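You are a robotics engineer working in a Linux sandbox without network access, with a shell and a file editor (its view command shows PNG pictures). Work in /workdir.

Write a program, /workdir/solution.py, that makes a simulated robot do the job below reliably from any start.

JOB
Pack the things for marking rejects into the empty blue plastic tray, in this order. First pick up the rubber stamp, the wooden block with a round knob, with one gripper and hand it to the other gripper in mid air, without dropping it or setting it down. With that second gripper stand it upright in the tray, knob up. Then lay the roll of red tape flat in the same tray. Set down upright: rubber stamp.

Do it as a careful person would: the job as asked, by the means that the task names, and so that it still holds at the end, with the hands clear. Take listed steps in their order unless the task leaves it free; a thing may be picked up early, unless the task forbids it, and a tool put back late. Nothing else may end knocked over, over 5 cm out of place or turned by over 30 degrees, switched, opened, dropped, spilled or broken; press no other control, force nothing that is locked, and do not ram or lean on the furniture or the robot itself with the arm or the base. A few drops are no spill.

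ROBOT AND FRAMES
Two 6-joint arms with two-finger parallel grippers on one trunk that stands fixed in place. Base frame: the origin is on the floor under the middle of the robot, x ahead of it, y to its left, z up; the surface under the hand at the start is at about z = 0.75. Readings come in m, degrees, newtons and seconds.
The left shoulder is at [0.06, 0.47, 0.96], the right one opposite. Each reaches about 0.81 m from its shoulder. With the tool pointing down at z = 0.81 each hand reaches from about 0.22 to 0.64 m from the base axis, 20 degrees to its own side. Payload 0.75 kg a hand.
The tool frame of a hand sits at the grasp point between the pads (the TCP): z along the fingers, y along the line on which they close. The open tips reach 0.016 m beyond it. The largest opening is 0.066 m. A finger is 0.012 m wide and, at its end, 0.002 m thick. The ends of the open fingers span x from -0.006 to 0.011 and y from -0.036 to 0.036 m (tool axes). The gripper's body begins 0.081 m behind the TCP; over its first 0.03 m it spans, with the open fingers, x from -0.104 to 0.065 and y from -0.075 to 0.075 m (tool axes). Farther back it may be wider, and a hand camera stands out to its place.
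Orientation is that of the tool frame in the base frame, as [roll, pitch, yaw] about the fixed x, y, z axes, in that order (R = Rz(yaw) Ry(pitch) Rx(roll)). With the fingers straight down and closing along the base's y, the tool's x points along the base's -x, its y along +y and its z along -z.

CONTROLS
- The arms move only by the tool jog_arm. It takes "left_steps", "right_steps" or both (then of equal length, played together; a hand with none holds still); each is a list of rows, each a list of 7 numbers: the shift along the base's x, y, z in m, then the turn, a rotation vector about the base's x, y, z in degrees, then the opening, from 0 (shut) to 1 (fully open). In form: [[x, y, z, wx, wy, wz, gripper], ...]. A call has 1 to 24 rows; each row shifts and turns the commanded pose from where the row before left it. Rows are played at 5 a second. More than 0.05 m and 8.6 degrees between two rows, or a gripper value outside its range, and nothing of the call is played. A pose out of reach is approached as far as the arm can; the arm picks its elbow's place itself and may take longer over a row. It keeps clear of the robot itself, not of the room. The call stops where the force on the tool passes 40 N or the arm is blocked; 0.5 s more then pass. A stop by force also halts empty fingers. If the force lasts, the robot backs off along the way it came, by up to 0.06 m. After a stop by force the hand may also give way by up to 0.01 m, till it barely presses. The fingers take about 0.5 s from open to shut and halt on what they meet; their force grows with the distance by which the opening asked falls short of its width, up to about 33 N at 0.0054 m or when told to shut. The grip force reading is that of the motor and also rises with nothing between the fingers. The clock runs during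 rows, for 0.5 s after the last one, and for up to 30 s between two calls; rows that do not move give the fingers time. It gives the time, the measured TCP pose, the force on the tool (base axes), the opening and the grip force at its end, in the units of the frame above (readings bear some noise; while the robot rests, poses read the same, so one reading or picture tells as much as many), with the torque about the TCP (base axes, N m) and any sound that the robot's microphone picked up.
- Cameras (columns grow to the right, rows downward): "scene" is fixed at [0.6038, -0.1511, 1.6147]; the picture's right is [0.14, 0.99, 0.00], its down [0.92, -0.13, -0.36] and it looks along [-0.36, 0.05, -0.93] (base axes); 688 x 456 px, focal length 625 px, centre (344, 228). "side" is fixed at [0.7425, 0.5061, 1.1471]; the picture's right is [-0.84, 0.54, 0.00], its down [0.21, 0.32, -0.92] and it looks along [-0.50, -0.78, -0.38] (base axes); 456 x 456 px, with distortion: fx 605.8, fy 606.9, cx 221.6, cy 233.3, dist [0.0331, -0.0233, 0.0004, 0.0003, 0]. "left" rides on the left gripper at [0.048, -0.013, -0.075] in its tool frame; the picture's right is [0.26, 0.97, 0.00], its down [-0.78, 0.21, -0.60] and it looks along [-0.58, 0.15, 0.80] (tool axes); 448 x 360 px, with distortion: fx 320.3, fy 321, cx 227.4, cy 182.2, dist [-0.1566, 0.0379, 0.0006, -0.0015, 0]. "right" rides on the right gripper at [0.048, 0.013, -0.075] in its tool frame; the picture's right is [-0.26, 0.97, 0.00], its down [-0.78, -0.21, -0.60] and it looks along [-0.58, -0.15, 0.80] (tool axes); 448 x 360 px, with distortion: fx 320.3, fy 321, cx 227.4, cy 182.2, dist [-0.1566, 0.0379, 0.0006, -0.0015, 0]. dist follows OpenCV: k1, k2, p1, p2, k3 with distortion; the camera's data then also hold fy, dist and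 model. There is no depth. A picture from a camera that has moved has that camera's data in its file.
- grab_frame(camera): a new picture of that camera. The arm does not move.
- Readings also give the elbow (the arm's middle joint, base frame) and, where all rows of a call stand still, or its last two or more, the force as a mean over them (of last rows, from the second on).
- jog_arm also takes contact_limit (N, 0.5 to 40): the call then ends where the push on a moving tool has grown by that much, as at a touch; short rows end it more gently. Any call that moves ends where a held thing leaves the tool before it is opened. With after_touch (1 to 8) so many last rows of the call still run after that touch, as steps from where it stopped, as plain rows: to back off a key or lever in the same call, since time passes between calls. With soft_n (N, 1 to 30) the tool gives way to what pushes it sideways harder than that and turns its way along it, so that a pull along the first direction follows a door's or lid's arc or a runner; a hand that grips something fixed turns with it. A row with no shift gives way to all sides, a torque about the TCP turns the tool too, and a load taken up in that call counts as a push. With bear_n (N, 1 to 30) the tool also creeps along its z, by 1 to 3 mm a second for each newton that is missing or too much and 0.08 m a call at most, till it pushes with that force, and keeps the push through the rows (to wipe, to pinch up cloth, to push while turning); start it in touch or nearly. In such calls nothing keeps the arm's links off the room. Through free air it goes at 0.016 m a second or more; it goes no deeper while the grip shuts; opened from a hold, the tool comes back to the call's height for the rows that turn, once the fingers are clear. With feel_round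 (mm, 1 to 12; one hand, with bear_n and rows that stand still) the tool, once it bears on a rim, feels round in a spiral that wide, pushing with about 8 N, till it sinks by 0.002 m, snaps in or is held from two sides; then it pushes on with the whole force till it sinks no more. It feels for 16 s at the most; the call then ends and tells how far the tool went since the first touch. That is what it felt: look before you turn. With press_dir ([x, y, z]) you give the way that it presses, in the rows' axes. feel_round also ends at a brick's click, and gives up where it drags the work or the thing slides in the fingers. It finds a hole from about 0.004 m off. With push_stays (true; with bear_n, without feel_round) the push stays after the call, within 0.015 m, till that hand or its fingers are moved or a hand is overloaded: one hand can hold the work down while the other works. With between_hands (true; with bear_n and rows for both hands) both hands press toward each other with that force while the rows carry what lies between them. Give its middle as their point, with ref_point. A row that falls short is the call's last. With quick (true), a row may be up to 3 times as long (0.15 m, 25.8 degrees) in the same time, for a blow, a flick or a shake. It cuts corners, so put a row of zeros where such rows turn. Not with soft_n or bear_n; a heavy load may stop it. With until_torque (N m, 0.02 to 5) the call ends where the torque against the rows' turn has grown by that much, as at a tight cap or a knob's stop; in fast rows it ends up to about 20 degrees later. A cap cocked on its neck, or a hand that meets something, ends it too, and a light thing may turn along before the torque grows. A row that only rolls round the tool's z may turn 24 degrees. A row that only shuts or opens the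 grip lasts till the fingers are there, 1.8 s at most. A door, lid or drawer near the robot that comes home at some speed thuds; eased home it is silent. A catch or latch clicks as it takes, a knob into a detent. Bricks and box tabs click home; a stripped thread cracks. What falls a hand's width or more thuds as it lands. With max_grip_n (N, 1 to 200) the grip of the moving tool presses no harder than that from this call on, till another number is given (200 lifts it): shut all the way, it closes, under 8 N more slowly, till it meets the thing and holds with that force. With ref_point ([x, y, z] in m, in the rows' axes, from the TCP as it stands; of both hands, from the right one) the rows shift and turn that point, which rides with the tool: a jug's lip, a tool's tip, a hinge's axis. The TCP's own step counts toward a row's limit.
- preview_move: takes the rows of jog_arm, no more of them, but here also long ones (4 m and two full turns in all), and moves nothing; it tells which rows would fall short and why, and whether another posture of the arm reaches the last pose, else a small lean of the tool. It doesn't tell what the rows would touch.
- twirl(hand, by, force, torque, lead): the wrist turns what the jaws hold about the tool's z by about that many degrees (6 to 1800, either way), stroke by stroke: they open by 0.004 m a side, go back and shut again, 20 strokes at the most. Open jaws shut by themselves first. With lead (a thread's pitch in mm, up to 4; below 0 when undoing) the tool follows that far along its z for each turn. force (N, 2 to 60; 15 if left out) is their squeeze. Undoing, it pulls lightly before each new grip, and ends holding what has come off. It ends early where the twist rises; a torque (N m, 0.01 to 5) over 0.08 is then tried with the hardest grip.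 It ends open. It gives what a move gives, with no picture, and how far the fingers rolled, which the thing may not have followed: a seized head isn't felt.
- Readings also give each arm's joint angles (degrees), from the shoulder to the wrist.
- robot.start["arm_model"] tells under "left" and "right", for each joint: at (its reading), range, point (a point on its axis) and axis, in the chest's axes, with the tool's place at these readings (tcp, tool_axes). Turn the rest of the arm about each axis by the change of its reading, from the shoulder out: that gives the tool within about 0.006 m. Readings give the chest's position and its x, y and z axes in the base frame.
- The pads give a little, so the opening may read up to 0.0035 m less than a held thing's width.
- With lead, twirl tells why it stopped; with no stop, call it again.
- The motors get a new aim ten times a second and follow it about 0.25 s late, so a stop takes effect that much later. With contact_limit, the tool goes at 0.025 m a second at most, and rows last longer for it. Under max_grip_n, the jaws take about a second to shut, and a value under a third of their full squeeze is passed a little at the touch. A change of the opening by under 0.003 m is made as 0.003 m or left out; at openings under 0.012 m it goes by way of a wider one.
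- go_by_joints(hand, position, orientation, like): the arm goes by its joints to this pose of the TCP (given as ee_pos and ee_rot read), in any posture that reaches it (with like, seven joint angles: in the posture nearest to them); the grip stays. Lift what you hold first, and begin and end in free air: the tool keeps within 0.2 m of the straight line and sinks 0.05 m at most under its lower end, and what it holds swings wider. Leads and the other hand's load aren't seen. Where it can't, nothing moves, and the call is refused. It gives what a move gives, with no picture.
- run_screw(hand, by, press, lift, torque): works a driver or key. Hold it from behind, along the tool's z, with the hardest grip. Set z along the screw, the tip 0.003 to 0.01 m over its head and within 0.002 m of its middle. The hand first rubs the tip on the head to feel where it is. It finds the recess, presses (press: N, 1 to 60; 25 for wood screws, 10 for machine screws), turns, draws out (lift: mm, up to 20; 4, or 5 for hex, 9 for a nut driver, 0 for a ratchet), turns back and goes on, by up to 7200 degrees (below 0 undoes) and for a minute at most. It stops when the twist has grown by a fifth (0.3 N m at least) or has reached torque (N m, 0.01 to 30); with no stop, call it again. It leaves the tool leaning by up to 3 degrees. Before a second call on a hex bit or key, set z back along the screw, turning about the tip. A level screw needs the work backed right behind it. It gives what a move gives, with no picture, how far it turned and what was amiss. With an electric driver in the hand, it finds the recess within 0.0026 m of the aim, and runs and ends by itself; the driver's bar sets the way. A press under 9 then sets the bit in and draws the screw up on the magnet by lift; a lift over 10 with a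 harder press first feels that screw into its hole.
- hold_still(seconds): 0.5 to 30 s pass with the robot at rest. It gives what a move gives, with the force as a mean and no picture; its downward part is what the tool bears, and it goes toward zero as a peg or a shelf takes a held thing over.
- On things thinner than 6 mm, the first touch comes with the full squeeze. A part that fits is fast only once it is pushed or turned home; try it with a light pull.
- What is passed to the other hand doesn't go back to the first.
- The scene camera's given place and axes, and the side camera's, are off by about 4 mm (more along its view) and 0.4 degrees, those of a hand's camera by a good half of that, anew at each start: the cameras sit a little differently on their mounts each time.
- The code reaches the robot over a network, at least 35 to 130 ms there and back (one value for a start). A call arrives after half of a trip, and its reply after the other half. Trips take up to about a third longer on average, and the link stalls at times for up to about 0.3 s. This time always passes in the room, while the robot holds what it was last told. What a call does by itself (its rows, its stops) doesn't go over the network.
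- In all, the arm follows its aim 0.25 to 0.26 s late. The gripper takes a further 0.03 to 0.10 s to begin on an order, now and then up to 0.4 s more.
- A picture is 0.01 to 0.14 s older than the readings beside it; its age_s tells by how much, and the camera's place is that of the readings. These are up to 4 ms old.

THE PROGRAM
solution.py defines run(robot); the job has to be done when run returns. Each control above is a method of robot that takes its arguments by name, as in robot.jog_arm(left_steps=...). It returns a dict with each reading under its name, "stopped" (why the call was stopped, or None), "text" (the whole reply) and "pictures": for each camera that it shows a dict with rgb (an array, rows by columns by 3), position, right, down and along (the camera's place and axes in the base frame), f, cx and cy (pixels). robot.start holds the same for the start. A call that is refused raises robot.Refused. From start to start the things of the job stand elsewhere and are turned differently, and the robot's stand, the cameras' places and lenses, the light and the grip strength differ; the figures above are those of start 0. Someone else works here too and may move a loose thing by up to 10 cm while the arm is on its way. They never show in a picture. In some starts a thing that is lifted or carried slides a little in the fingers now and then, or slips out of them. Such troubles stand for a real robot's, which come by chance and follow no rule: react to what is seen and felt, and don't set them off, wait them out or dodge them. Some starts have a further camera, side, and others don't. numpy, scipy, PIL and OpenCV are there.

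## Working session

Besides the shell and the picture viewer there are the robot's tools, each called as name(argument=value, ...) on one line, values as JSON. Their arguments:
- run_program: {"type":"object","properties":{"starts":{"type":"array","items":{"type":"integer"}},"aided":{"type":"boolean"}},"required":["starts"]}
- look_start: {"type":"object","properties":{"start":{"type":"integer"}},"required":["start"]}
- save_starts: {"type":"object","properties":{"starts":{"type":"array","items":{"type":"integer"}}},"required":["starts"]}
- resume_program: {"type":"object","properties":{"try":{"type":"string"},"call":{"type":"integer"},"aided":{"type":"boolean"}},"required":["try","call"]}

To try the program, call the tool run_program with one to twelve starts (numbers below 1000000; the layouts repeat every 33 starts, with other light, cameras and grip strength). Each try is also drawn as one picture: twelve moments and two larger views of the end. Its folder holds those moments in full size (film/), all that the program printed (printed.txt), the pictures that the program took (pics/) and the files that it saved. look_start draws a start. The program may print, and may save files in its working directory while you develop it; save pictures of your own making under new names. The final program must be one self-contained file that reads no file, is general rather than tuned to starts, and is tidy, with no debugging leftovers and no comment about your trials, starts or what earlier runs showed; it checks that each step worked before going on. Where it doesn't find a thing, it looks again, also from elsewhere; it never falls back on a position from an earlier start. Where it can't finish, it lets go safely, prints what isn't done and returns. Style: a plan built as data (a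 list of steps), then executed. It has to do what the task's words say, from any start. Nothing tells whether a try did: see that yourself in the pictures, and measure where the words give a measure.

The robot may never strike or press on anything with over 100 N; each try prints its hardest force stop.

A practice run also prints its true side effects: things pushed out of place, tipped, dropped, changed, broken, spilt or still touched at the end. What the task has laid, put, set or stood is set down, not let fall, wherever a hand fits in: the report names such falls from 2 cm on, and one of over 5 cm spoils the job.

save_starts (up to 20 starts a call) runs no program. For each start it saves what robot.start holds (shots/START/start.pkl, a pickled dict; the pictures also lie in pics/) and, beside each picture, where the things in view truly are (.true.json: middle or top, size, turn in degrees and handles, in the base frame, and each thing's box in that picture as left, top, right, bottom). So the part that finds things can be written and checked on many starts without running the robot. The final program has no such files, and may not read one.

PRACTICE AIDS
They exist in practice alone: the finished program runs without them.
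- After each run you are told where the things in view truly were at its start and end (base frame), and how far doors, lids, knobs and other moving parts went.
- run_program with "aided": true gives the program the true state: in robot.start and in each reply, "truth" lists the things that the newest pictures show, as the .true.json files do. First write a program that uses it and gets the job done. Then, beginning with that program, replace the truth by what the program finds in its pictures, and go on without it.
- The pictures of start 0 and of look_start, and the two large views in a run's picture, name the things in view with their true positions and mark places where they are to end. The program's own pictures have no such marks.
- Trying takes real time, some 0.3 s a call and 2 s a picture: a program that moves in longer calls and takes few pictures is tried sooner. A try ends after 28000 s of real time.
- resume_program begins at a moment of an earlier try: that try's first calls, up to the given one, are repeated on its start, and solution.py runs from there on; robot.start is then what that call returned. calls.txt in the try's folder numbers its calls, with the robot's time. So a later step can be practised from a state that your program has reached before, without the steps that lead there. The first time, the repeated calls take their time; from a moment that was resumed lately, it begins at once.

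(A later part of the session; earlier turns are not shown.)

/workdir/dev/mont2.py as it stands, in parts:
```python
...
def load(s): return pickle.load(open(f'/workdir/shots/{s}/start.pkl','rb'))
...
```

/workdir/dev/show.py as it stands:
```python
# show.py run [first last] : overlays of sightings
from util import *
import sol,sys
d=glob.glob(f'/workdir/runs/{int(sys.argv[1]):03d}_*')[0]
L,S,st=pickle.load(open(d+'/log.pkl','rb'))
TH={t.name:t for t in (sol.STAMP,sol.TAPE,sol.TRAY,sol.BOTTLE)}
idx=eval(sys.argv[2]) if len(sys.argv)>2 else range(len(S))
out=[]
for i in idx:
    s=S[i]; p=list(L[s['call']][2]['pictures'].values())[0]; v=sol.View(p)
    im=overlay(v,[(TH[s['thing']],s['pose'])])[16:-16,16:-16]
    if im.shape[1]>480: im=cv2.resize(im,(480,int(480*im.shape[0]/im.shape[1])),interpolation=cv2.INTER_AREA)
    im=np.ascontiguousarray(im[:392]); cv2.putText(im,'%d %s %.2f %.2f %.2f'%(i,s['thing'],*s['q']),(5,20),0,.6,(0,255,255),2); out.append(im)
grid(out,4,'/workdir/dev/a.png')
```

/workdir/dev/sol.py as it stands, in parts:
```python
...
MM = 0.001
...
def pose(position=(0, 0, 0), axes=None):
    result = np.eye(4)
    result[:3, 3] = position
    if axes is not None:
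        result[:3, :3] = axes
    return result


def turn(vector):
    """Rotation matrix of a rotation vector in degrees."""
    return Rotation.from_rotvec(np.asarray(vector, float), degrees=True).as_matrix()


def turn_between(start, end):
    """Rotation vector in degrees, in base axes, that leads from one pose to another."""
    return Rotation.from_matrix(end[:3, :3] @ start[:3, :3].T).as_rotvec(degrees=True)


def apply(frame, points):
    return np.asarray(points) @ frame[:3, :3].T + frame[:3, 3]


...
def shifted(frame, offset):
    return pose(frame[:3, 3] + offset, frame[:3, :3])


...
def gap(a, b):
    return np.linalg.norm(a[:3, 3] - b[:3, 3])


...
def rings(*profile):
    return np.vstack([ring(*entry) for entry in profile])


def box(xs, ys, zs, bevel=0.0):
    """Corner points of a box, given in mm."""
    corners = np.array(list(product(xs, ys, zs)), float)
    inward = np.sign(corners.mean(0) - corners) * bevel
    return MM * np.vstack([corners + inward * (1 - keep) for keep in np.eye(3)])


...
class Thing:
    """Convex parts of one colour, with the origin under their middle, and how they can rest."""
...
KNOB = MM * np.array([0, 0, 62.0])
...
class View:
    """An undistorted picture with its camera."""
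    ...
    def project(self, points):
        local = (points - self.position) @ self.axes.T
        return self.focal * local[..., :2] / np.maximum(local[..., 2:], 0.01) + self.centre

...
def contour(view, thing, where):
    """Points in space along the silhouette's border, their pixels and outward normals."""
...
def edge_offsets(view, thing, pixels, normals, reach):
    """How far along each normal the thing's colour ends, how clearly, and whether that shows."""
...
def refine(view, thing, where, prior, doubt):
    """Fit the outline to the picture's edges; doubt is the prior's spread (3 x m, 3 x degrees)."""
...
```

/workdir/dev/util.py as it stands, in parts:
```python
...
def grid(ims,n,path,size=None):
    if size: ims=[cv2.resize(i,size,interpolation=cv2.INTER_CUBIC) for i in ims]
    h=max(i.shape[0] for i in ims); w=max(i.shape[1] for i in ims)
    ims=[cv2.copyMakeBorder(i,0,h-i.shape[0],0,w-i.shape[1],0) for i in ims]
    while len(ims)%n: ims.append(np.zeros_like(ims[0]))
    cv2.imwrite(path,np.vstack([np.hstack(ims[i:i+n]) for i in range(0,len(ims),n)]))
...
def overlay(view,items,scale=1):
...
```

View /workdir/runs/005_start1/film.png

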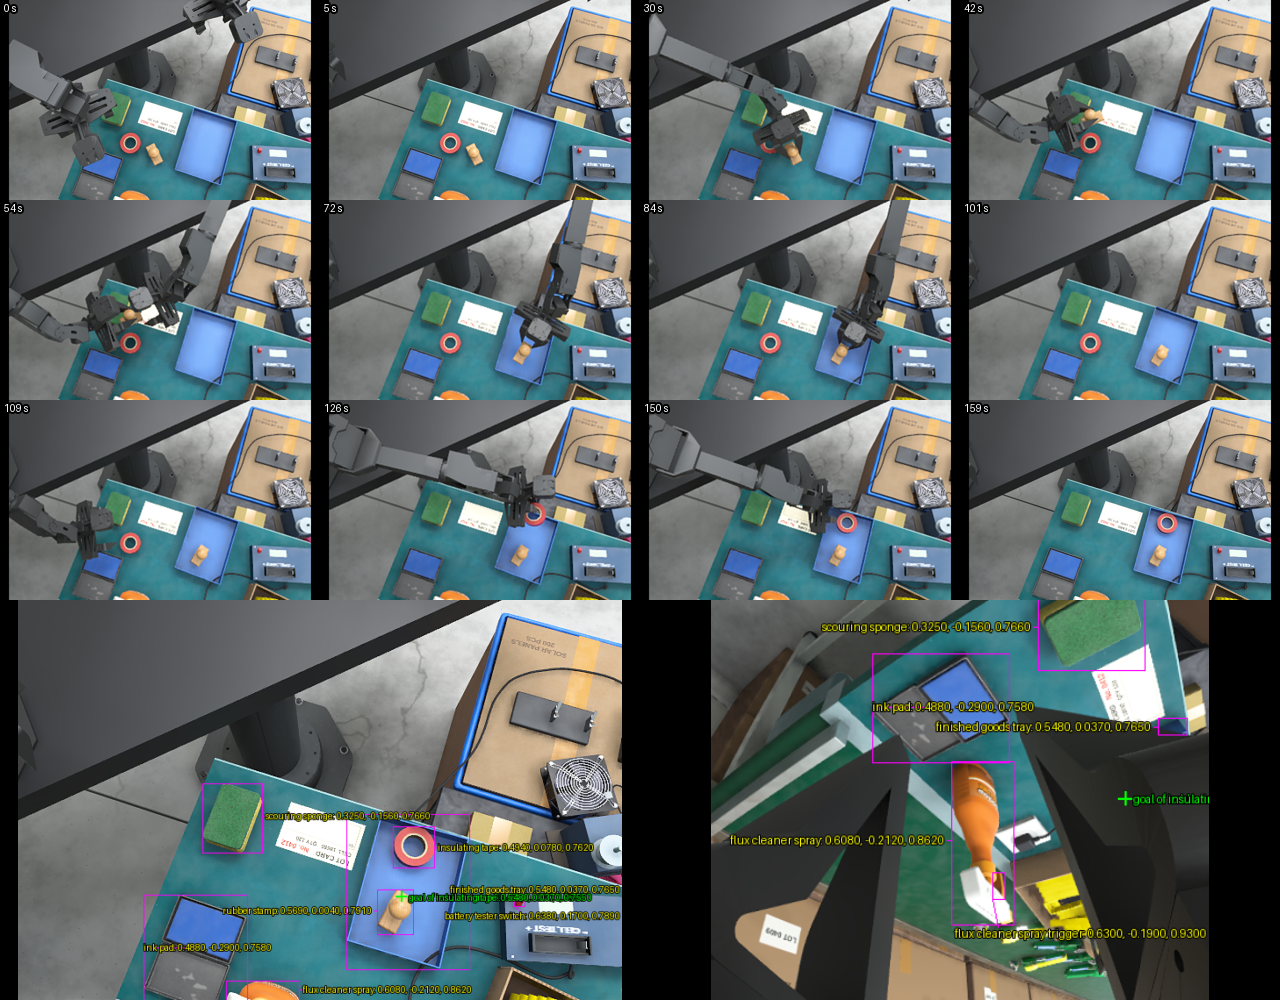

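```bash
cd /workdir/dev; python show.py 5 '[23,24,25,26,27,28,16,17,18,19,14,15]'
```

```text
(no output)
```

View /workdir/dev/a.png

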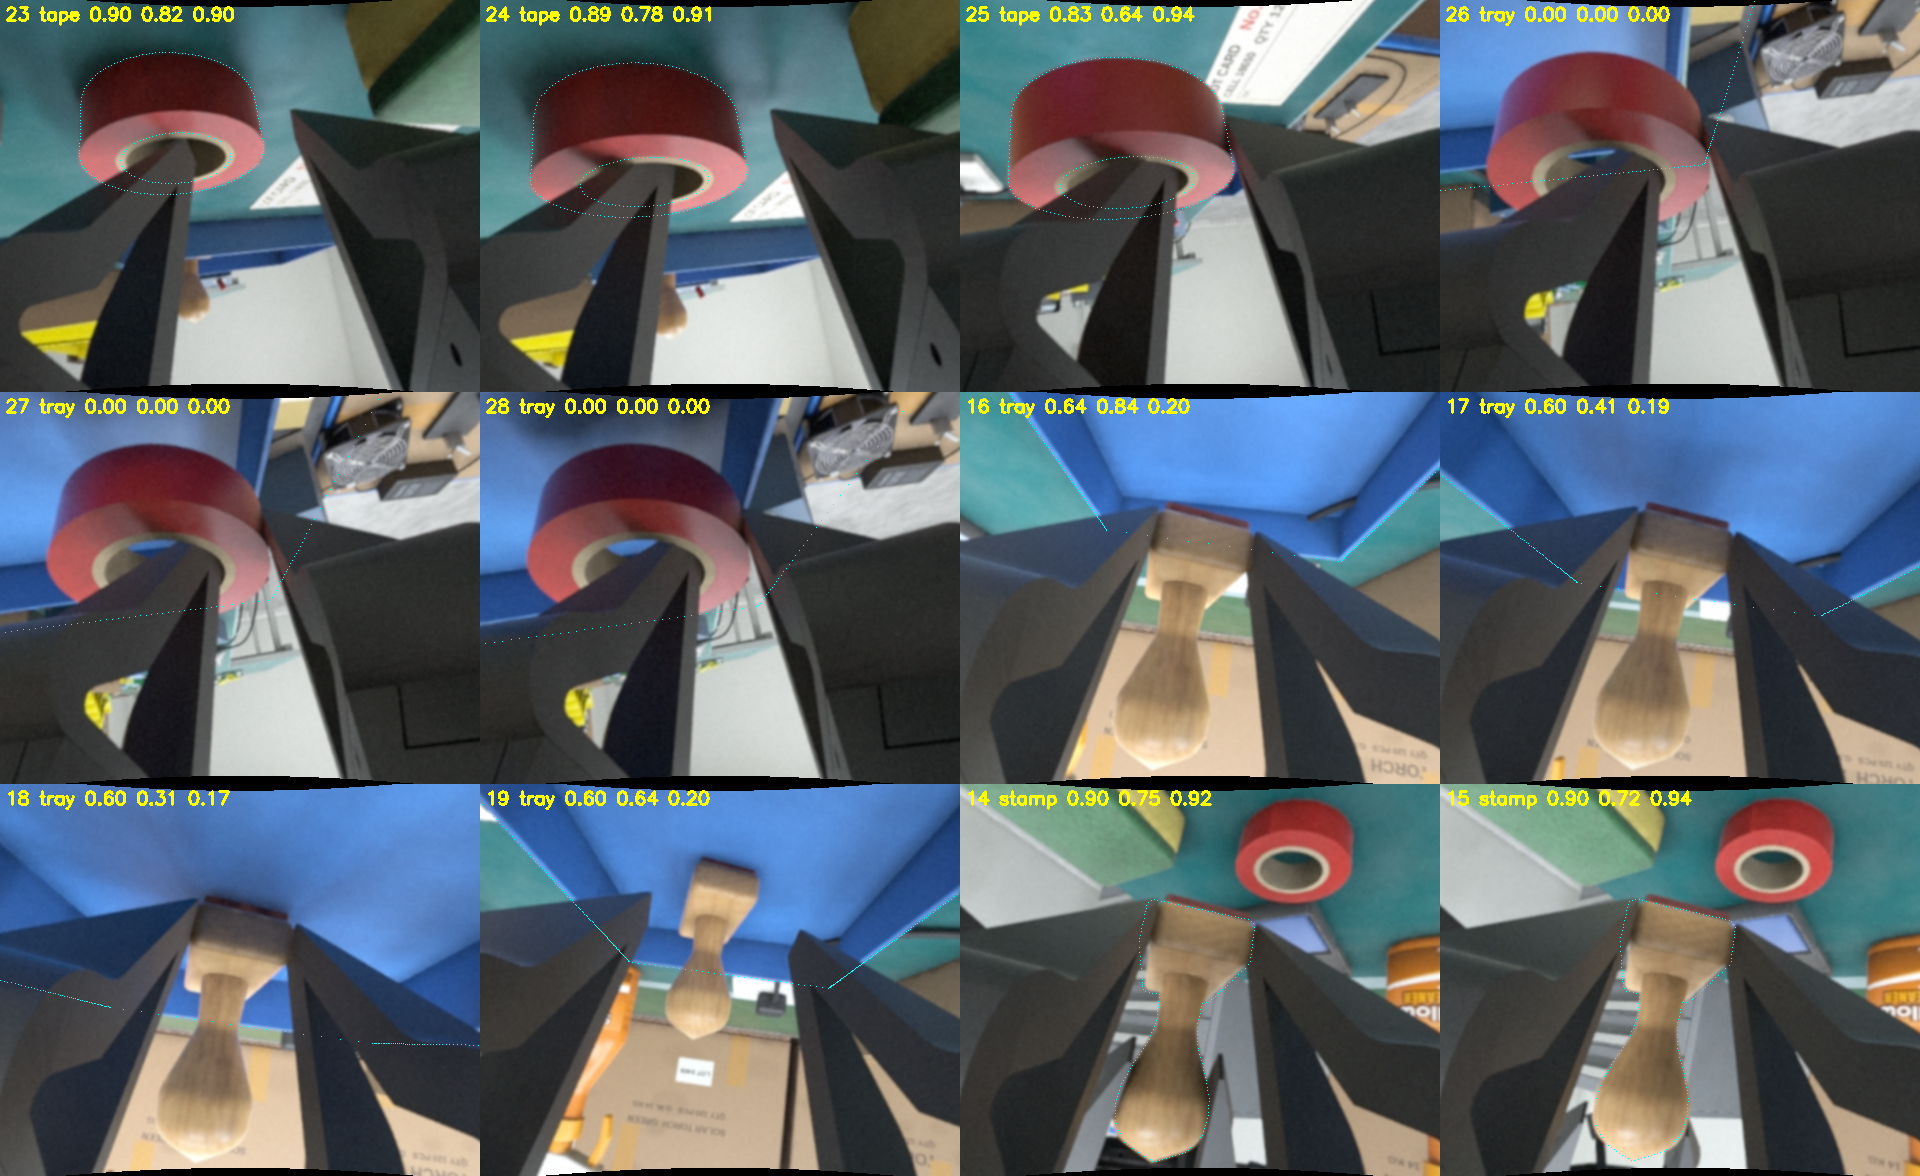

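```bash
cd /workdir/dev; cat > t_zoom.py <<'E'
from util import *
import sol,sys
d=glob.glob(f'/workdir/runs/{int(sys.argv[1]):03d}_*')[0]
L,S,st=pickle.load(open(d+'/log.pkl','rb'))
TH={t.name:t for t in (sol.STAMP,sol.TAPE,sol.TRAY,sol.BOTTLE)}
out=[]
for i in eval(sys.argv[2]):
    s=S[i]; p=list(L[s['call']][2]['pictures'].values())[0]; v=sol.View(p); th=TH[s['thing']]
    P=s['pose']
    if len(sys.argv)>3: P,e=sol.refine(v,th,P,P,(0.01,)*3+(4,)*3)
    px=v.project(sol.apply(P,th.points)); a=np.maximum(px.min(0)-12,0); b=np.minimum(px.max(0)+12,v.size)
    k=int(max(1,min(6,600/(b-a).max())))
    im=overlay(v,[(th,P)],k)[int(a[1]*k):int(b[1]*k),int(a[0]*k):int(b[0]*k)]
    out.append(im)
grid(out,4,'/workdir/dev/a.png')
E
python t_zoom.py 5 '[4,5,6,7,10,11,12,13]'
cat > t_lag.py <<'E'
from util import *
from sol import *
import sys
d=glob.glob(f'/workdir/runs/{int(sys.argv[1]):03d}_*')[0]
L,S,st=pickle.load(open(d+'/log.pkl','rb'))
np.set_printoptions(linewidth=200,suppress=True,precision=2)
def fk(m,q):
    T=np.eye(4); cols=[]
    for j in range(7):
        p=np.array(m['point'][j]); a=np.array(m['axis'][j])
        cols.append((apply(T,p),T[:3,:3]@a))
        T=T@pose(p,turn(a*(q[j]-m['at'][j])))@pose(-p)
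    tool=T@pose(m['tcp'],np.array(m['tool_axes']).T if TR else np.array(m['tool_axes']))
    J=np.array([np.r_[np.radians(np.cross(a,tool[:3,3]-p)),a] for p,a in cols]).T
    return shifted(tool,st['chest position']),J
def rd(r,h): return pose(r[h+'_ee_pos'],Rotation.from_euler('xyz',r[h+'_ee_rot'],degrees=True).as_matrix())
print(st['arm_model']['left'])
for h in ('left','right'):
    m=st['arm_model'][h]
    TR=True
    cmd=rd(st,h); q0=np.array(st[h+'_joint angles'])
    for n,(name,k,r) in enumerate(L):
        if name!='jog_arm' or h+'_steps' not in k: continue
        for row in k[h+'_steps']: cmd=pose(cmd[:3,3]+row[:3],turn(row[3:6])@cmd[:3,:3])
        q=np.array(r[h+'_joint angles']); t,J=fk(m,q); R=rd(r,h)
        qc=q.copy(); use=[0,1,3,4,5,6]
        for _ in range(6):
            t2,J2=fk(m,qc); e=np.r_[cmd[:3,3]-R[:3,3]-(t2[:3,3]-t[:3,3]),turn_between(R,cmd)-turn_between(t,t2)]
            qc[use]+=np.linalg.solve(J2[:,use],e)
        print(h[0],n+1,'fk%.1f'%(gap(t,R)*1e3),q[use].round(0),'dq',(q-q0)[use].round(1),'lag',(qc-q)[use].round(1),((cmd-R)[:3,3]*1e3).round(0)); q0=q
E
python t_lag.py 5 | cut -c1-220
```

```text
{'at': [51.24, 13.56, 0.0, 75.03, -0.02, 92.2, 51.19], 'range': [[-175.0, 175.0], [-104.0, 70.0], [0.0, 0.0], [2.0, 178.0], [-175.0, 175.0], [-105.0, 126.0], [-175.0, 175.0]], 'point': [[0.06, 0.47, -0.048], [0.06, 0.47,
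l 1 fk0.6 [ 39. -18. 111.   1.  72.  -1.] dq [-11.8 -31.2  36.2   0.9 -19.8 -52.2] lag [ 0.4 -0.9  1.2 -0.9 -1.2  0.7] [-1.  2. -1.]
l 25 fk0.6 [ 39. -18. 112.   1.  72.  -1.] dq [-0.2 -0.6  0.5  0.3 -0.4 -0.1] lag [ 0.6 -0.3  0.7 -1.1 -0.9  0.8] [ 0.  0. -2.]
l 26 fk0.6 [ 47.  34.  74.  37.  46. -63.] dq [  8.   52.5 -37.5  35.9 -25.7 -61.5] lag [ 0.6  0.  -0.3 -0.9 -1.3  0.6] [ 1. -4.  1.]
l 28 fk0.3 [ 48.  41.  65.  37.  50. -60.] dq [ 1.2  6.9 -8.9 -0.3  3.3  2.9] lag [ 0.7 -0.1  0.  -1.1 -1.5  1. ] [-0. -4.  1.]
l 30 fk0.5 [ 50.  46.  62.  36.  48. -58.] dq [ 1.8  4.4 -3.5 -0.6 -1.6  1.7] lag [ 0.5  0.  -0.4 -1.1 -1.2  1.1] [ 2. -4.  2.]
l 31 fk0.4 [ 50.  46.  61.  36.  48. -58.] dq [ 0.   0.2 -0.5  0.   0.   0.3] lag [ 0.3  0.1 -0.5 -0.9 -0.9  0.8] [ 3. -3.  2.]
l 33 fk0.2 [ 51.  50.  56.  36.  48. -56.] dq [ 0.8  4.7 -5.1 -0.7  0.5  1.7] lag [ 0.6  0.2 -0.7 -1.3 -1.1  1. ] [ 1. -5.  2.]
l 34 fk0.4 [ 51.  51.  56.  35.  48. -56.] dq [ 0.3  0.2 -0.2 -0.1 -0.1  0.3] lag [ 0.6  0.1 -0.8 -1.5 -1.2  0.8] [ 1. -5.  3.]
l 36 fk0.6 [ 51.  51.  56.  35.  48. -56.] dq [ 0.1  0.  -0.1 -0.3 -0.1  0.1] lag [ 0.5 -0.3 -0.1 -1.  -1.7  0.6] [ 2. -5.  4.]
l 37 fk0.5 [ 51.  51.  56.  35.  48. -56.] dq [ 0.   0.1 -0.1 -0.2 -0.1  0. ] lag [ 0.5 -0.3  0.1 -0.9 -1.5  0.7] [ 1. -4.  4.]
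l 46 fk0.6 [ 37.  49.  69.  27.  28. -40.] dq [-14.   -2.1  12.8  -8.  -19.7  15.2] lag [ 0.3 -1.5 -0.1 -3.1 -0.7  3.1] [ 5. -1. 18.]
l 47 fk0.6 [ 37.  49.  69.  26.  30. -39.] dq [-0.4 -0.1  0.  -1.1  1.   1.1] lag [ 0.3 -2.6 -0.4 -2.3 -1.   2.4] [ 9. -5. 33.]
l 48 fk0.7 [ 37.  48.  68.  26.  29. -39.] dq [ 0.  -1.  -0.2  0.5 -0.3 -0.1] lag [ 0.3 -2.5 -0.5 -2.  -1.1  1.8] [ 8. -5. 33.]
l 50 fk0.5 [ 37.  48.  69.  30.  26. -44.] dq [ 0.   0.6  0.3  4.1 -3.7 -4.9] lag [ 0.3  0.1  0.2 -1.8 -1.3  1.8] [ 2. -0. -1.]
l 51 fk0.5 [ 37.  51.  69.  31.  25. -46.] dq [ 0.   2.7  0.6  0.8 -0.4 -1.2] lag [ 0.4  0.4 -0.5 -3.1 -0.7  3.5] [ 2. -0. -2.]
l 53 fk0.6 [ 37.  51.  69.  32.  25. -46.] dq [ 0.   0.3  0.   0.3 -0.1 -0.3] lag [ 0.4  0.4 -0.5 -2.9 -0.9  3.2] [ 3. -1. -1.]
l 54 fk0.7 [ 37.  52.  69.  32.  25. -46.] dq [ 0.   0.4  0.   0.4 -0.2 -0.4] lag [ 0.4  0.3 -0.5 -3.2 -0.9  3.5] [ 3. -1. -1.]
l 55 fk0.7 [ 37.  52.  69.  32.  24. -46.] dq [ 0.   0.3  0.   0.4 -0.3 -0.3] lag [ 0.4  0.3 -0.6 -2.9 -0.9  3.2] [ 3. -1. -0.]
l 56 fk0.5 [ 37.  52.  69.  33.  24. -47.] dq [-0.1  0.3  0.1  0.4 -0.2 -0.5] lag [ 0.4  0.4 -0.6 -3.  -0.9  3.3] [ 3. -1. -0.]
l 57 fk0.3 [ 37.  53.  69.  33.  24. -48.] dq [ 0.   0.4  0.   0.5 -0.4 -0.6] lag [ 0.4  0.3 -0.7 -3.3 -0.9  3.7] [ 3. -1.  0.]
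l 58 fk1.0 [ 37.  53.  69.  33.  24. -48.] dq [ 0.   0.4  0.   0.1  0.  -0.2] lag [ 0.4  0.3 -0.7 -3.  -1.   3.4] [ 4. -2.  1.]
l 59 fk0.3 [ 37.  53.  69.  34.  24. -48.] dq [ 0.   0.2 -0.1  0.6 -0.4 -0.5] lag [ 0.4  0.5 -0.8 -3.2 -0.9  3.5] [ 4. -2. -1.]
l 60 fk0.1 [ 37.  53.  69.  34.  23. -48.] dq [ 0.   0.1  0.   0.3 -0.3  0. ] lag [ 0.4  0.7 -0.8 -3.3 -1.   3.4] [ 3. -1. -3.]
l 61 fk0.6 [ 37.  53.  69.  35.  23. -49.] dq [ 0.   0.1  0.   0.7 -0.3 -0.9] lag [ 0.4  1.  -0.9 -3.6 -0.8  3.8] [ 2. -1. -6.]
l 62 fk0.3 [ 37.  54.  69.  35.  23. -50.] dq [ 0.   0.1 -0.1  0.5 -0.3 -0.4] lag [ 0.4  1.2 -0.9 -3.7 -0.7  3.7] [ 1. -0. -9.]
l 63 fk0.6 [ 37.  54.  69.  36.  22. -50.] dq [ 0.   0.1 -0.1  0.3 -0.1 -0.1] lag [ 0.4  1.4 -0.8 -3.6 -0.8  3.4] [  0.   1. -12.]
l 64 fk0.6 [ 37.  54.  69.  36.  22. -49.] dq [ 0.1  0.3 -0.4 -0.1 -0.4  0.4] lag [ 0.4  1.5 -0.5 -3.1 -0.8  2.6] [ -1.   1. -15.]
l 65 fk0.8 [ 37.  54.  68.  36.  22. -49.] dq [ 0.   0.1 -0.2  0.   0.  -0.1] lag [ 0.4  1.8 -0.4 -2.6 -0.9  2.1] [ -2.   2. -18.]
l 66 fk0.7 [ 37.  54.  68.  36.  22. -50.] dq [ 0.   0.2 -0.1  0.3 -0.2 -0.2] lag [ 0.3  2.  -0.4 -2.5 -0.9  1.9] [ -2.   3. -20.]
l 68 fk0.3 [ 37.  54.  68.  36.  22. -50.] dq [-0.1  0.  -0.1  0.5  0.2 -0.3] lag [ 0.4  2.  -0.4 -3.1 -1.   2.3] [ -2.   3. -20.]
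l 69 fk0.5 [ 36.  46.  82.  40.  21. -56.] dq [-1.3 -7.7 13.5  4.  -1.3 -6. ] lag [ 0.2 -2.1  0.3 -1.5 -1.1  1.4] [ 6. -2. 21.]
l 70 fk0.7 [ 35.  43.  82.  41.  22. -56.] dq [-0.2 -3.8  0.4  0.2  0.8  0.4] lag [ 0.2 -2.1 -0.3 -1.5 -1.2  1.6] [ 8. -4. 25.]
l 72 fk0.2 [ 40. -18. 108.  -1.  73.  -1.] dq [  4.3 -60.5  25.9 -41.5  51.7  54.8] lag [ 0.9 -0.7 -0.  -1.3 -0.2  1.4] [-1. -0.  5.]
r 2 fk0.5 [ 32. -24. 112.   0.  82.   2.] dq [ -4.7 -37.6  25.    0.1   1.8 -34.5] lag [ 0.3 -0.8  1.1 -0.5 -0.2  0.3] [-4. -3. -3.]
r 4 fk0.4 [ 61.  31. 105. -81.  47. 122.] dq [ 28.8  55.2  -6.8 -81.  -35.5 119.9] lag [ 0.3  0.8 -1.6  1.4  0.7 -0.7] [ 1.  5. -0.]
r 6 fk0.5 [ 55.  36.  98. -81.  46. 117.] dq [-6.4  5.6 -7.6  0.1 -1.2 -5. ] lag [ 0.1  0.8 -1.5  1.3  0.7 -0.6] [ 2.  3. -0.]
r 7 fk0.2 [ 55.  36.  98. -81.  46. 117.] dq [-0.2  0.1 -0.1  0.1  0.  -0.1] lag [ 0.   0.7 -1.3  1.1  0.6 -0.4] [ 2.  2. -0.]
r 9 fk0.5 [ 52.  40.  96. -84.  43. 119.] dq [-2.4  3.1 -1.9 -2.9 -2.2  1.5] lag [ 0.1  0.7 -1.6  1.4  0.3 -0.9] [2. 4. 0.]
r 10 fk0.3 [ 52.  40.  95. -84.  43. 119.] dq [ 0.   0.1 -0.4  0.1 -0.3 -0.1] lag [ 0.1  0.6 -1.5  1.6  0.2 -1.3] [2. 4. 0.]
r 12 fk0.6 [ 50.  43.  92. -84.  42. 118.] dq [-1.9  3.5 -3.6 -0.7 -1.5 -0.5] lag [-0.1  0.6 -1.7  1.7 -0.  -1.9] [3. 4. 0.]
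r 14 fk0.4 [ 50.  44.  91. -84.  41. 117.] dq [-0.4  0.5 -0.8  0.  -0.3 -1. ] lag [-0.   0.7 -1.9  2.1  0.1 -2. ] [3. 4. 0.]
r 15 fk0.6 [ 50.  44.  91. -84.  41. 117.] dq [-0.1  0.1 -0.3 -0.1 -0.4 -0.3] lag [ 0.1  0.5 -1.5  2.   0.4 -1.5] [2. 3. 0.]
r 17 fk0.9 [ 50.  38.  90. -74.  42. 104.] dq [  0.   -5.8  -0.4  10.2   1.7 -13.2] lag [ 0.1 -2.  -1.2  1.2  0.6 -0.8] [ 4.  5. 25.]
r 18 fk0.4 [ 50.  36.  90. -74.  43. 103.] dq [ 0.  -2.5 -0.2  0.   0.1 -0.3] lag [ 0.1 -2.  -1.1  0.9  0.5 -0.5] [ 4.  4. 25.]
r 20 fk0.1 [ 50. -15. 131. -21.  10.  25.] dq [ -0.1 -50.9  40.9  53.3 -32.4 -78.8] lag [ 0.6 -0.9  0.5 -6.8  0.4  7.3] [-2. -2.  4.]
r 21 fk0.4 [ 47. -15. 131.   8.   9.  -8.] dq [ -2.5   0.   -0.1  28.7  -1.  -32.2] lag [ -84.1   26.     9.4 -302.6  -99.1  287.1] [ 61.  40. -37.]
r 22 fk0.7 [  28.   13.  106.   67.   52. -100.] dq [-18.8  28.  -24.6  59.   42.9 -92.6] lag [ -0.9  40.  -62.2 -13.6  44.7  -3.3] [ 62.  40. -36.]
r 23 fk0.6 [  28.   21.  110.   77.   48. -118.] dq [ -0.1   8.5   3.9  10.5  -4.2 -17.9] lag [ -0.6  36.7 -61.7 -25.8  42.5   5.9] [ 59.  39. -42.]
r 24 fk0.6 [  28.   22.  110.   77.   48. -118.] dq [ 0.   0.4  0.1 -0.2 -0.2 -0.1] lag [ -0.5  36.3 -60.8 -25.8  42.4   6.1] [ 57.  39. -42.]
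r 41 fk0.4 [  28.   22.  111.   77.   48. -118.] dq [ 0.1  0.2  0.5 -0.2 -0.1  0.2] lag [ -0.6  36.  -61.  -25.5  42.3   5.8] [ 60.  40. -38.]
r 42 fk0.6 [  22.   16.  114.   71.   54. -115.] dq [-6.5 -5.5  2.8 -6.2  6.   3.1] lag [  1.5  33.2 -54.4 -20.9  39.   -0.9] [ 58.  38. -28.]
r 45 fk0.1 [ 34. -24. 112.  -2.  84.   2.] dq [ 11.7 -40.5  -2.  -72.2  30.6 117.3] lag [-18.6  21.4  -9.2  31.4   4.8 -49.2] [ 59.  38. -33.]
r 74 fk0.5 [ 34. -25. 111.  -2.  84.   2.] dq [ 0.1 -0.5 -0.7 -0.1  0.3  0.1] lag [-18.7  21.8  -8.5  31.6   4.5 -49.2] [ 59.  38. -39.]
r 75 fk0.5 [  28.   20.  119.   61.   31. -100.] dq [  -6.2   45.2    8.2   62.5  -53.9 -102.6] lag [ -3.3  33.2 -53.2 -21.4  47.6  -2.5] [ 64.  41. -39.]
r 77 fk0.4 [  28.   27.  115.   66.   30. -106.] dq [ 0.7  6.7 -4.3  5.5 -1.1 -5.6] lag [ -3.1  33.6 -57.7 -26.4  49.1   3.9] [ 63.  42. -39.]
r 78 fk0.9 [  28.   27.  115.   67.   29. -106.] dq [ 0.1  0.1  0.   0.5 -0.4 -0.6] lag [ -3.2  33.4 -57.5 -27.   49.4   4.6] [ 62.  41. -39.]
r 80 fk0.4 [  29.   30.  114.   72.   28. -111.] dq [ 1.   3.1 -1.1  5.3 -1.1 -4.9] lag [ -3.5  33.6 -59.6 -31.3  49.6   9.4] [ 64.  43. -39.]
r 81 fk0.2 [  30.   31.  113.   73.   28. -111.] dq [ 0.2  0.4 -0.3  0.9 -0.3 -0.1] lag [ -3.7  33.4 -59.5 -31.9  49.5   9.7] [ 64.  42. -39.]
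r 83 fk0.5 [  31.   34.  111.   76.   26. -114.] dq [ 1.2  3.  -2.1  3.1 -1.3 -2.7] lag [ -4.   34.3 -62.6 -35.1  50.8  13.4] [ 63.  42. -40.]
r 85 fk0.4 [  31.   34.  111.   77.   26. -114.] dq [ 0.1  0.4 -0.3  0.4  0.  -0.4] lag [ -4.1  34.3 -62.7 -35.5  50.8  13.8] [ 64.  41. -41.]
r 86 fk0.3 [  31.   34.  111.   78.   26. -116.] dq [-0.1  0.1 -0.1  1.3  0.  -1.5] lag [ -4.   34.2 -62.8 -36.9  51.   15.2] [ 62.  40. -41.]
r 87 fk0.8 [ 31.  24. 110.  55.  32. -90.] dq [  0.1 -10.2  -0.6 -22.9   5.2  25.9] lag [ -4.2  34.  -59.2 -14.6  51.6  -5.7] [ 66.  43. -19.]
r 88 fk0.4 [ 31.  22. 110.  55.  32. -90.] dq [ 0.  -2.4 -0.7 -0.2  0.4  0.5] lag [ -4.2  34.1 -58.4 -13.8  51.1  -6.6] [ 65.  42. -20.]
r 90 fk0.9 [ 51.  55.  42.   7.  48. -14.] dq [ 20.5  33.2 -67.2 -47.8  15.5  75. ] lag [ -9.4   2.4   4.4  27.7  15.5 -51.4] [ 61.  41. -30.]
r 91 fk0.6 [ 51.  58.  44.   8.  43. -15.] dq [ 0.   3.3  1.5  1.3 -4.2 -0.4] lag [  -9.6  366.  -729.7   -7.9  337.6  135.8] [ 58.  39. -37.]
r 92 fk0.5 [ 51.  58.  46.  10.  42. -16.] dq [ 0.  -0.1  2.2  1.3 -1.2 -1.2] lag [ -5.4 -41.8  71.5   3.3 -74.4 -48.5] [ 60.  40. -34.]
r 93 fk0.6 [ 51.  58.  46.   9.  43. -15.] dq [ 0.   0.1  0.  -0.8  0.5  0.9] lag [ -5.3 -45.3  80.8 -77.5 -85.1  33. ] [ 62.  42. -28.]
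r 94 fk0.4 [ 51.  58.  46.   9.  43. -15.] dq [ 0.   0.  -0.4  0.   0.   0. ] lag [-10.1  29.7 -53.8  31.7  39.7 -55.1] [ 63.  43. -25.]
r 96 fk0.8 [ 51.  60.  46.  10.  39. -17.] dq [ 0.   2.2  0.1  1.3 -3.9 -1.8] lag [  -9.7   94.6 -182.9   17.9  102.2  -11.3] [ 61.  39. -37.]
r 97 fk0.3 [ 51.  61.  46.  10.  38. -17.] dq [-0.1  0.7  0.6  0.1 -0.3  0.1] lag [ -9.9  51.  -95.2  24.7  63.7 -37.5] [ 61.  38. -37.]
r 99 fk0.8 [ 51.  61.  46.  10.  38. -17.] dq [ 0.   0.4  0.1 -0.1 -0.3  0. ] lag [  -9.9   54.  -101.7   24.2   66.7  -35.9] [ 61.  39. -36.]
r 100 fk0.4 [ 51.  61.  47.  10.  38. -17.] dq [ 0.   0.   0.3  0.  -0.4  0. ] lag [ -9.9  45.3 -84.3  26.3  58.6 -43.1] [ 61.  39. -37.]
r 101 fk0.4 [ 51.  62.  47.  10.  37. -17.] dq [ 0.   0.3  0.1  0.  -0.3  0. ] lag [ -9.9  49.  -91.9  25.5  62.3 -40.5] [ 61.  40. -36.]
r 102 fk0.2 [ 51.  62.  47.  10.  37. -17.] dq [ 0.   0.1  0.   0.1 -0.3  0. ] lag [  -9.8   58.  -109.7   23.4   70.6  -34.6] [ 60.  39. -39.]
r 103 fk0.8 [ 51.  62.  47.  10.  37. -17.] dq [ 0.   0.   0.   0.1 -0.4 -0.1] lag [  -9.8   63.  -119.3   22.5   75.   -32. ] [ 60.  39. -42.]
r 104 fk0.7 [ 51.  62.  47.  10.  36. -17.] dq [ 0.   0.1  0.1  0.1 -0.3  0. ] lag [  -9.8   59.7 -112.5   23.1   72.1  -34.6] [ 59.  38. -45.]
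r 105 fk0.7 [ 51.  62.  47.  11.  36. -17.] dq [ 0.   0.   0.   0.2 -0.3 -0.1] lag [  -9.7   72.7 -138.2   20.6   83.8  -27. ] [ 59.  38. -48.]
r 106 fk0.5 [ 51.  62.  47.  11.  36. -17.] dq [ 0.   0.1 -0.1  0.  -0.2  0. ] lag [  -9.7   81.2 -155.2   19.2   91.4  -22.7] [ 59.  37. -50.]
r 107 fk0.6 [ 51.  62.  47.  11.  36. -17.] dq [ 0.   0.1  0.   0.1 -0.4  0. ] lag [  -9.6  101.5 -195.7   16.1  109.9  -12.7] [ 58.  36. -54.]
r 108 fk0.8 [ 51.  62.  46.  11.  35. -17.] dq [ 0.   0.2 -0.4  0.1 -0.1 -0.1] lag [  -9.5 -490.7 1000.9   91.7 -429.1 -294. ] [ 57.  36. -56.]
r 109 fk0.3 [ 51.  63.  46.  11.  35. -18.] dq [-0.1  0.3 -0.4  0.3  0.  -0.3] lag [  -9.4 -111.   234.2   42.3  -84.2 -111. ] [ 56.  35. -60.]
r 110 fk0.3 [ 51.  63.  46.  11.  35. -18.] dq [ 0.   0.1 -0.1  0.  -0.2 -0.1] lag [ -9.4 -71.3 154.4  37.  -48.7 -91.4] [ 56.  34. -62.]
r 111 fk0.5 [ 51.  63.  46.  11.  35. -18.] dq [ 0.   0.1 -0.1  0.1 -0.2 -0.1] lag [ -9.4 -33.2  77.8  31.6 -14.5 -72.1] [ 55.  34. -65.]
r 112 fk0.2 [ 51.  63.  46.  11.  35. -18.] dq [ 0.   0.1 -0.1  0.1 -0.3 -0.1] lag [ -9.3 -17.5  46.5  29.4  -0.9 -64. ] [ 55.  33. -68.]
r 114 fk0.6 [ 51.  63.  45.  11.  34. -18.] dq [-0.6  0.3 -0.4 -0.1 -0.2 -0.1] lag [ -8.7   8.5  -6.3  25.6  21.8 -49.1] [ 48.  36. -68.]
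r 115 fk0.5 [ 50.  53.  64.  13.  30. -21.] dq [ -0.1 -10.2  18.7   2.2  -4.2  -3. ] lag [ -9.5   2.3  -5.7  12.4  29.1 -51.7] [ 61.  41. -22.]
r 116 fk0.3 [ 50.  51.  64.  13.  31. -21.] dq [-0.4 -2.2 -0.4 -0.4  0.8  0.1] lag [ -10.    81.4 -160.7   15.    89.1   -4.9] [66. 45. -2.]
r 117 fk0.7 [ 50.  50.  63.  14.  31. -21.] dq [-0.2 -1.2 -0.4  0.6 -0.5 -0.2] lag [ -10.    89.3 -176.6   12.8   94.6    1.7] [66. 44. -1.]
r 118 fk0.4 [ 34. -24. 107.  -2.  85.   3.] dq [-16.1 -73.5  43.4 -15.1  54.4  24.2] lag [-18.9  20.1  -8.1  33.    5.1 -48.7] [ 57.  37. -32.]
r 119 fk0.7 [ 33. -26. 112.  -1.  83.   3.] dq [-0.6 -1.6  5.7  0.5 -2.4  0.1] lag [-19.2  21.5  -7.5  32.5   4.6 -51.2] [ 56.  36. -39.]
```

View /workdir/dev/a.png

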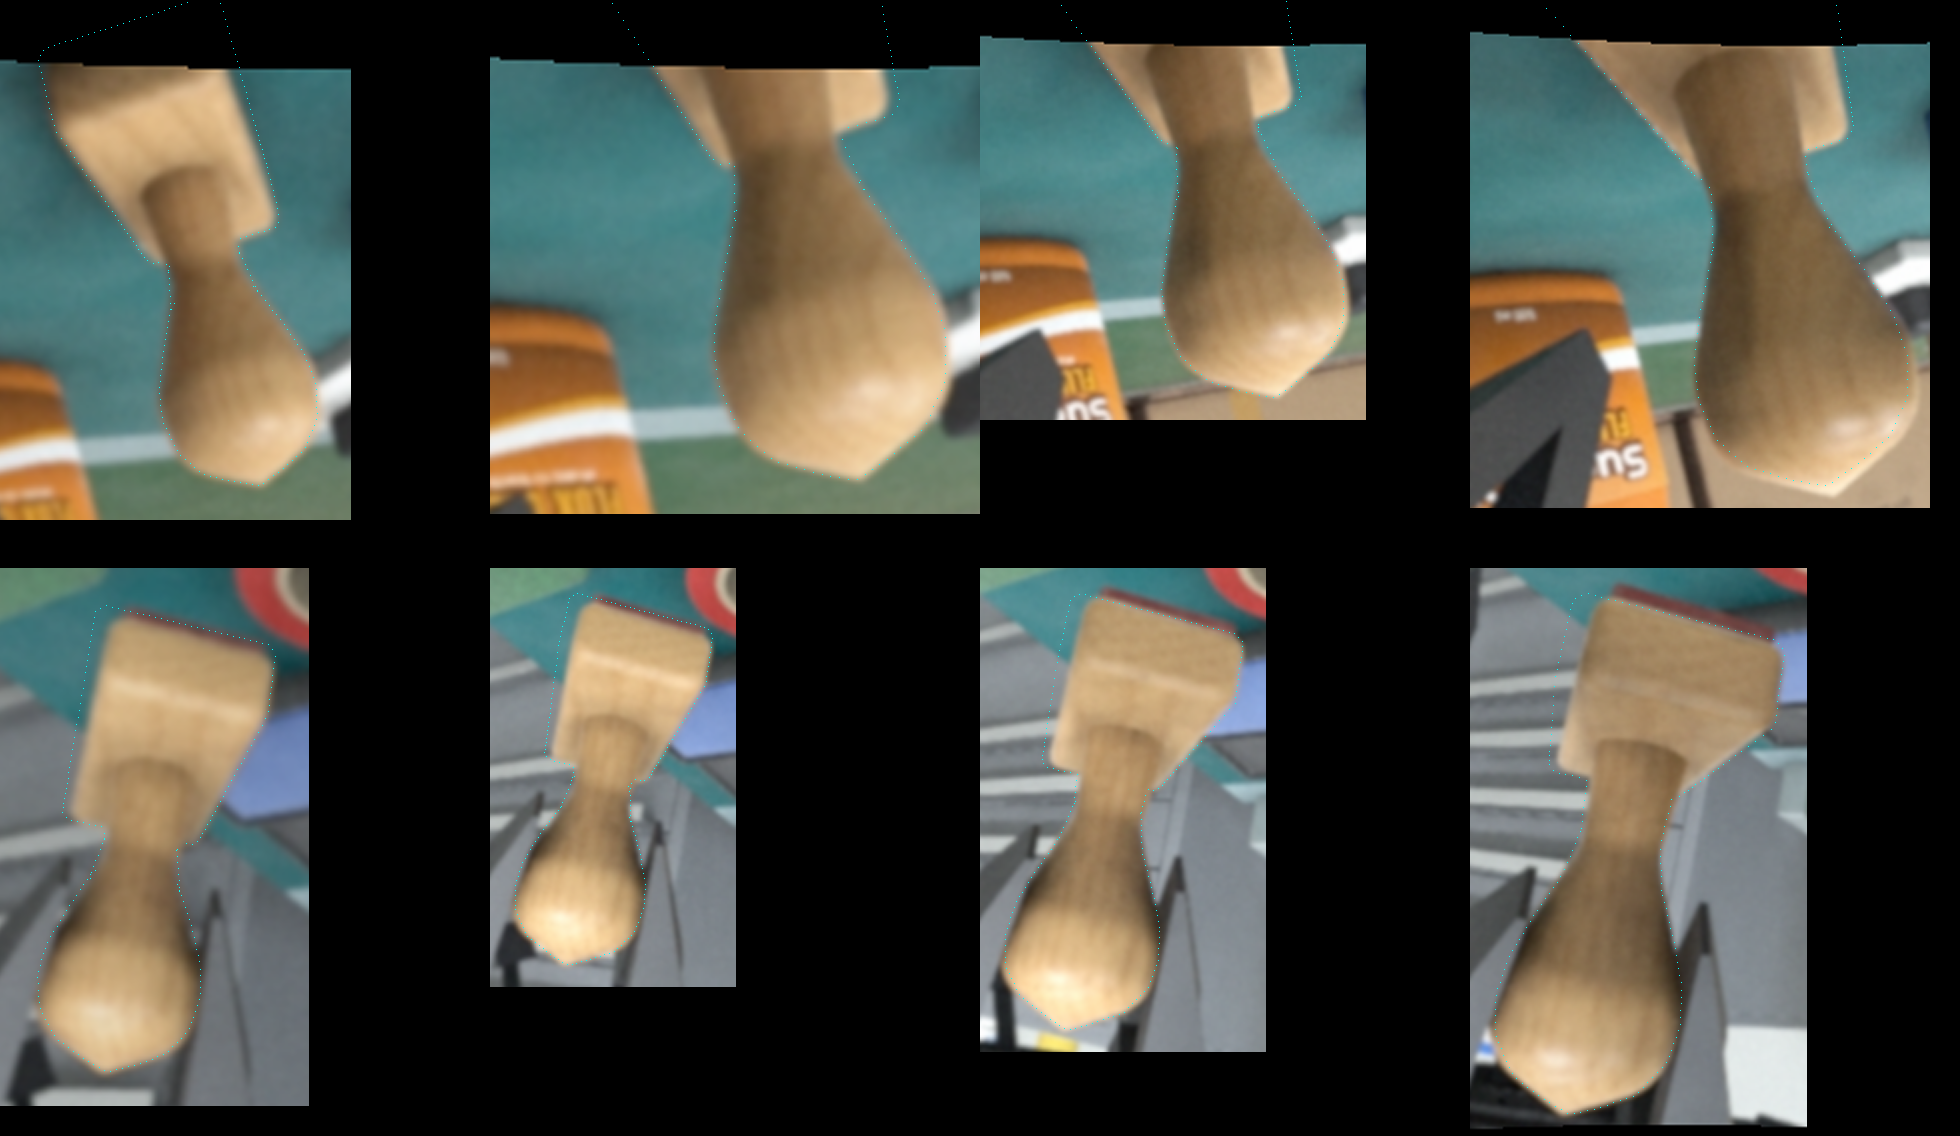

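```bash
cd /workdir/dev; python - <<'E'
import pickle,numpy as np
L,S,st=pickle.load(open('/workdir/runs/005_start1/log.pkl','rb'))
print(L[20][2]['text'][:900]); print(list(L[20][2].keys())); print(L[20][2]['right_joint angles'], L[20][2]['stopped'])
import os
print(os.listdir('/workdir/runs/003_start1'),os.listdir('/workdir/runs/004_start1'))
E
cat > t_shape.py <<'E'
from util import *
from sol import *
import sol
from scipy.optimize import least_squares
L,S,st=pickle.load(open('/workdir/runs/005_start1/log.pkl','rb'))
views=[(View(list(L[S[i]['call']][2]['pictures'].values())[0]),S[i]['pose']) for i in (4,5,6,7,10,11,12,13,15)]
p19=View(list(L[S[19]['call']][2]['pictures'].values())[0])
ZS=[45,50,54,58,62,66,70,73]
def model(p):
    w,z0,z1,bv,r0,r1,zn=p[:7]; rs=p[7:]
    return Thing('stamp',wood,[box((-31,31),(-w,w),(z0,z1),bv),rings((z1,r0),(zn,r1)),rings((zn,r1),(ZS[0],rs[0])),rings(*zip(ZS,rs),(78,0.2))],[])
p=np.array([14.5,3,18,1.5,8.5,7.2,34,10.5,12.7,14.2,15.1,15.3,14.6,12.5,9.5])
poses=[P for v,P in views]
for it in range(5):
    th=model(p); tg=[]
    for k,(v,_) in enumerate(views):
        poses[k],e=refine(v,th,poses[k],poses[k],(0.01,)*3+(4,)*3)
        pts,px,nr=contour(v,th,poses[k]); off,w,sh=edge_offsets(v,th,px,nr,5)
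        ok=(w>0.3)&sh; tg.append(((px+off[:,None]*nr)[ok],w[ok]))
    def sd(v,th,P,q):
        ds=[]
        for part in th.parts:
            h=ConvexHull(v.project(apply(P,part))).equations
            ds.append((q@h[:,:2].T+h[:,2]).max(1))
        return np.min(ds,0)
    def res(x):
        th=model(x[:len(p)]); out=[]
        for k,(v,_) in enumerate(views):
            d=x[len(p)+6*k:len(p)+6*k+6]; P=poses[k]@pose(d[:3]*MM,turn(d[3:]))
            out.append(sd(v,th,P,tg[k][0])*np.sqrt(tg[k][1]))
        return np.concatenate(out+[(x[:len(p)]-p)*0.5,x[len(p):]*0.1])
    r=least_squares(res,np.r_[p,np.zeros(6*len(views))],loss='soft_l1',f_scale=0.7,diff_step=None,max_nfev=12)
    for k in range(len(views)):
        d=r.x[len(p)+6*k:len(p)+6*k+6]; poses[k]=poses[k]@pose(d[:3]*MM,turn(d[3:]))
    p=r.x[:len(p)]; print(p.round(1),np.median(np.abs(r.fun)).round(2))
for P in poses: print((apply(P,KNOB)*1e3).round(1),(P[:3,3]*1e3).round(1))
E
python t_shape.py
```

```text
clock: 37.6
left_ee_pos: [0.2997, 0.2701, 1.0514]
left_ee_rot: [-179.2, 14.3, 140.0]
left_ft_force: [2.3, -3.0, -0.2]
left_torque: [0.06, 0.06, 0.03]
left_opening: 0.066
left_grip_force: 0.0
left_joint angles: [39.2, -18.1, 0.0, 111.6, 1.0, 72.2, -1.1]
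left_elbow: [0.0318, 0.4929, 1.2639]
right_ee_pos: [0.3372, -0.1631, 1.0234]
right_ee_rot: [178.5, 55.5, -133.0]
right_ft_force: [-5.0, -3.7, 1.1]
right_torque: [-0.28, 0.25, 0.09]
right_opening: 0.0264
right_grip_force: 21.5
right_joint angles: [47.3, -15.4, 0.0, 130.8, 7.8, 9.2, -7.6]
right_elbow: [0.0449, -0.486, 1.265]
right hand out of reach, approached as far as the arm can: row 2 (row 2: the arm can't take that pose from this posture; short by 0.005 m and 2.0 degrees)
right joints allow a turn about the tool's z of: [190.0, -170.0]
chest position: [-0.0002, -0.0001, 0.9601]
chest axes: [[1.0, 0.0, 0.0], [0.0, 1.0, 0.0], [0.0, 0.0, 1
['stopped', 'text', 'clock', 'left_ee_pos', 'left_ee_rot', 'left_ft_force', 'left_torque', 'left_opening', 'left_grip_force', 'left_joint angles', 'left_elbow', 'right_ee_pos', 'right_ee_rot', 'right_ft_force', 'right_torque', 'right_opening', 'right_grip_force', 'right_joint angles', 'right_elbow', 'right hand out of reach, approached as far as the arm can', "right joints allow a turn about the tool's z of", 'chest position', 'chest axes', 'truth', 'pictures']
[47.3, -15.4, 0.0, 130.8, 7.8, 9.2, -7.6] None
['film', 'calls.txt', 'solution.py', 'printed.txt', 'pics', 'log.pkl', 'film.png'] ['film', 'calls.txt', 'solution.py', 'printed.txt', 'pics', 'log.pkl', 'film.png']
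[15.1  1.3 16.8  2.4  8.7  7.1 35.  10.9 12.7 14.2 15.9 15.3 15.3 13.8
 10.1] 0.18
[15.2  0.8 16.3  2.3  8.7  7.2 34.9 11.1 12.7 14.2 16.1 15.3 15.4 13.9
 10.2] 0.17
[15.2  0.8 16.3  2.3  8.6  7.2 35.  11.1 12.7 14.2 16.1 15.3 15.4 13.9
 10.2] 0.17
[15.2  0.8 16.3  2.3  8.6  7.2 35.  11.1 12.7 14.2 16.1 15.3 15.4 13.9
 10.2] 0.17
[15.2  0.7 16.2  2.3  8.6  7.2 34.9 11.1 12.7 14.2 16.1 15.3 15.4 13.9
 10.2] 0.17
[ 523.9 -125.9  814. ] [ 526.2 -130.   752.2]
[ 521.2 -125.2  811.8] [ 523.3 -129.4  750. ]
[ 521.3 -123.8  811.4] [ 523.3 -128.   749.5]
[ 520.6 -122.5  811.7] [ 522.  -126.5  749.8]
[ 401.7 -122.   907.5] [ 400.3 -123.   845.5]
[ 401.  -121.9  906.9] [ 399.6 -123.1  844.9]
[ 401.2 -123.5  906.1] [ 399.4 -123.7  844.1]
[ 400.9 -122.9  906.1] [ 399.  -123.3  844.1]
[ 400.4 -123.9  905.7] [ 397.4 -125.   843.8]
```

```bash
cd /workdir/dev; sed -i 's/box((-31,31),(-w,w),(z0,z1),bv)/box((-30,30),(-w,w),(z0,z1),bv)/; s/ZS=\[45,50,54,58,62,66,70,73\]/ZS=[43,49,55,61,67,71,74]/; s/10.5,12.7,14.2,15.1,15.3,14.6,12.5,9.5/9.8,12,14.2,15.3,14.6,12.5,8/' t_shape.py; python t_shape.py
```

```text
[14.8  2.8 18.   2.2  8.6  6.9 35.8  9.6 12.  14.4 15.6 14.8 12.9  8.1] 0.17
[14.8  2.7 17.9  2.2  8.5  6.9 35.8  9.6 12.  14.5 15.7 14.8 12.9  8.1] 0.16
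[14.8  2.5 17.7  2.2  8.5  7.  35.8  9.7 12.  14.6 15.7 14.8 12.9  8.1] 0.16
[14.8  2.5 17.7  2.2  8.5  7.  35.7  9.7 12.  14.6 15.7 14.8 12.9  8.1] 0.15
[14.8  2.6 17.8  2.3  8.5  7.  35.8  9.7 12.  14.5 15.7 14.8 12.9  8.1] 0.16
[ 519.4 -125.2  814.7] [ 521.6 -129.3  752.9]
[ 518.  -124.8  812.3] [ 520.1 -128.9  750.5]
[ 518.4 -123.4  811.5] [ 520.5 -127.6  749.7]
[ 518.2 -122.2  811.4] [ 519.6 -126.1  749.5]
[ 401.4 -117.1  908.3] [ 399.9 -118.2  846.3]
[ 400.8 -117.8  907.3] [ 399.4 -119.1  845.3]
[ 400.8 -119.9  905.8] [ 399.1 -120.2  843.8]
[ 400.5 -119.8  905.3] [ 398.7 -120.1  843.4]
[ 400.1 -120.8  905. ] [ 397.1 -121.8  843. ]
```

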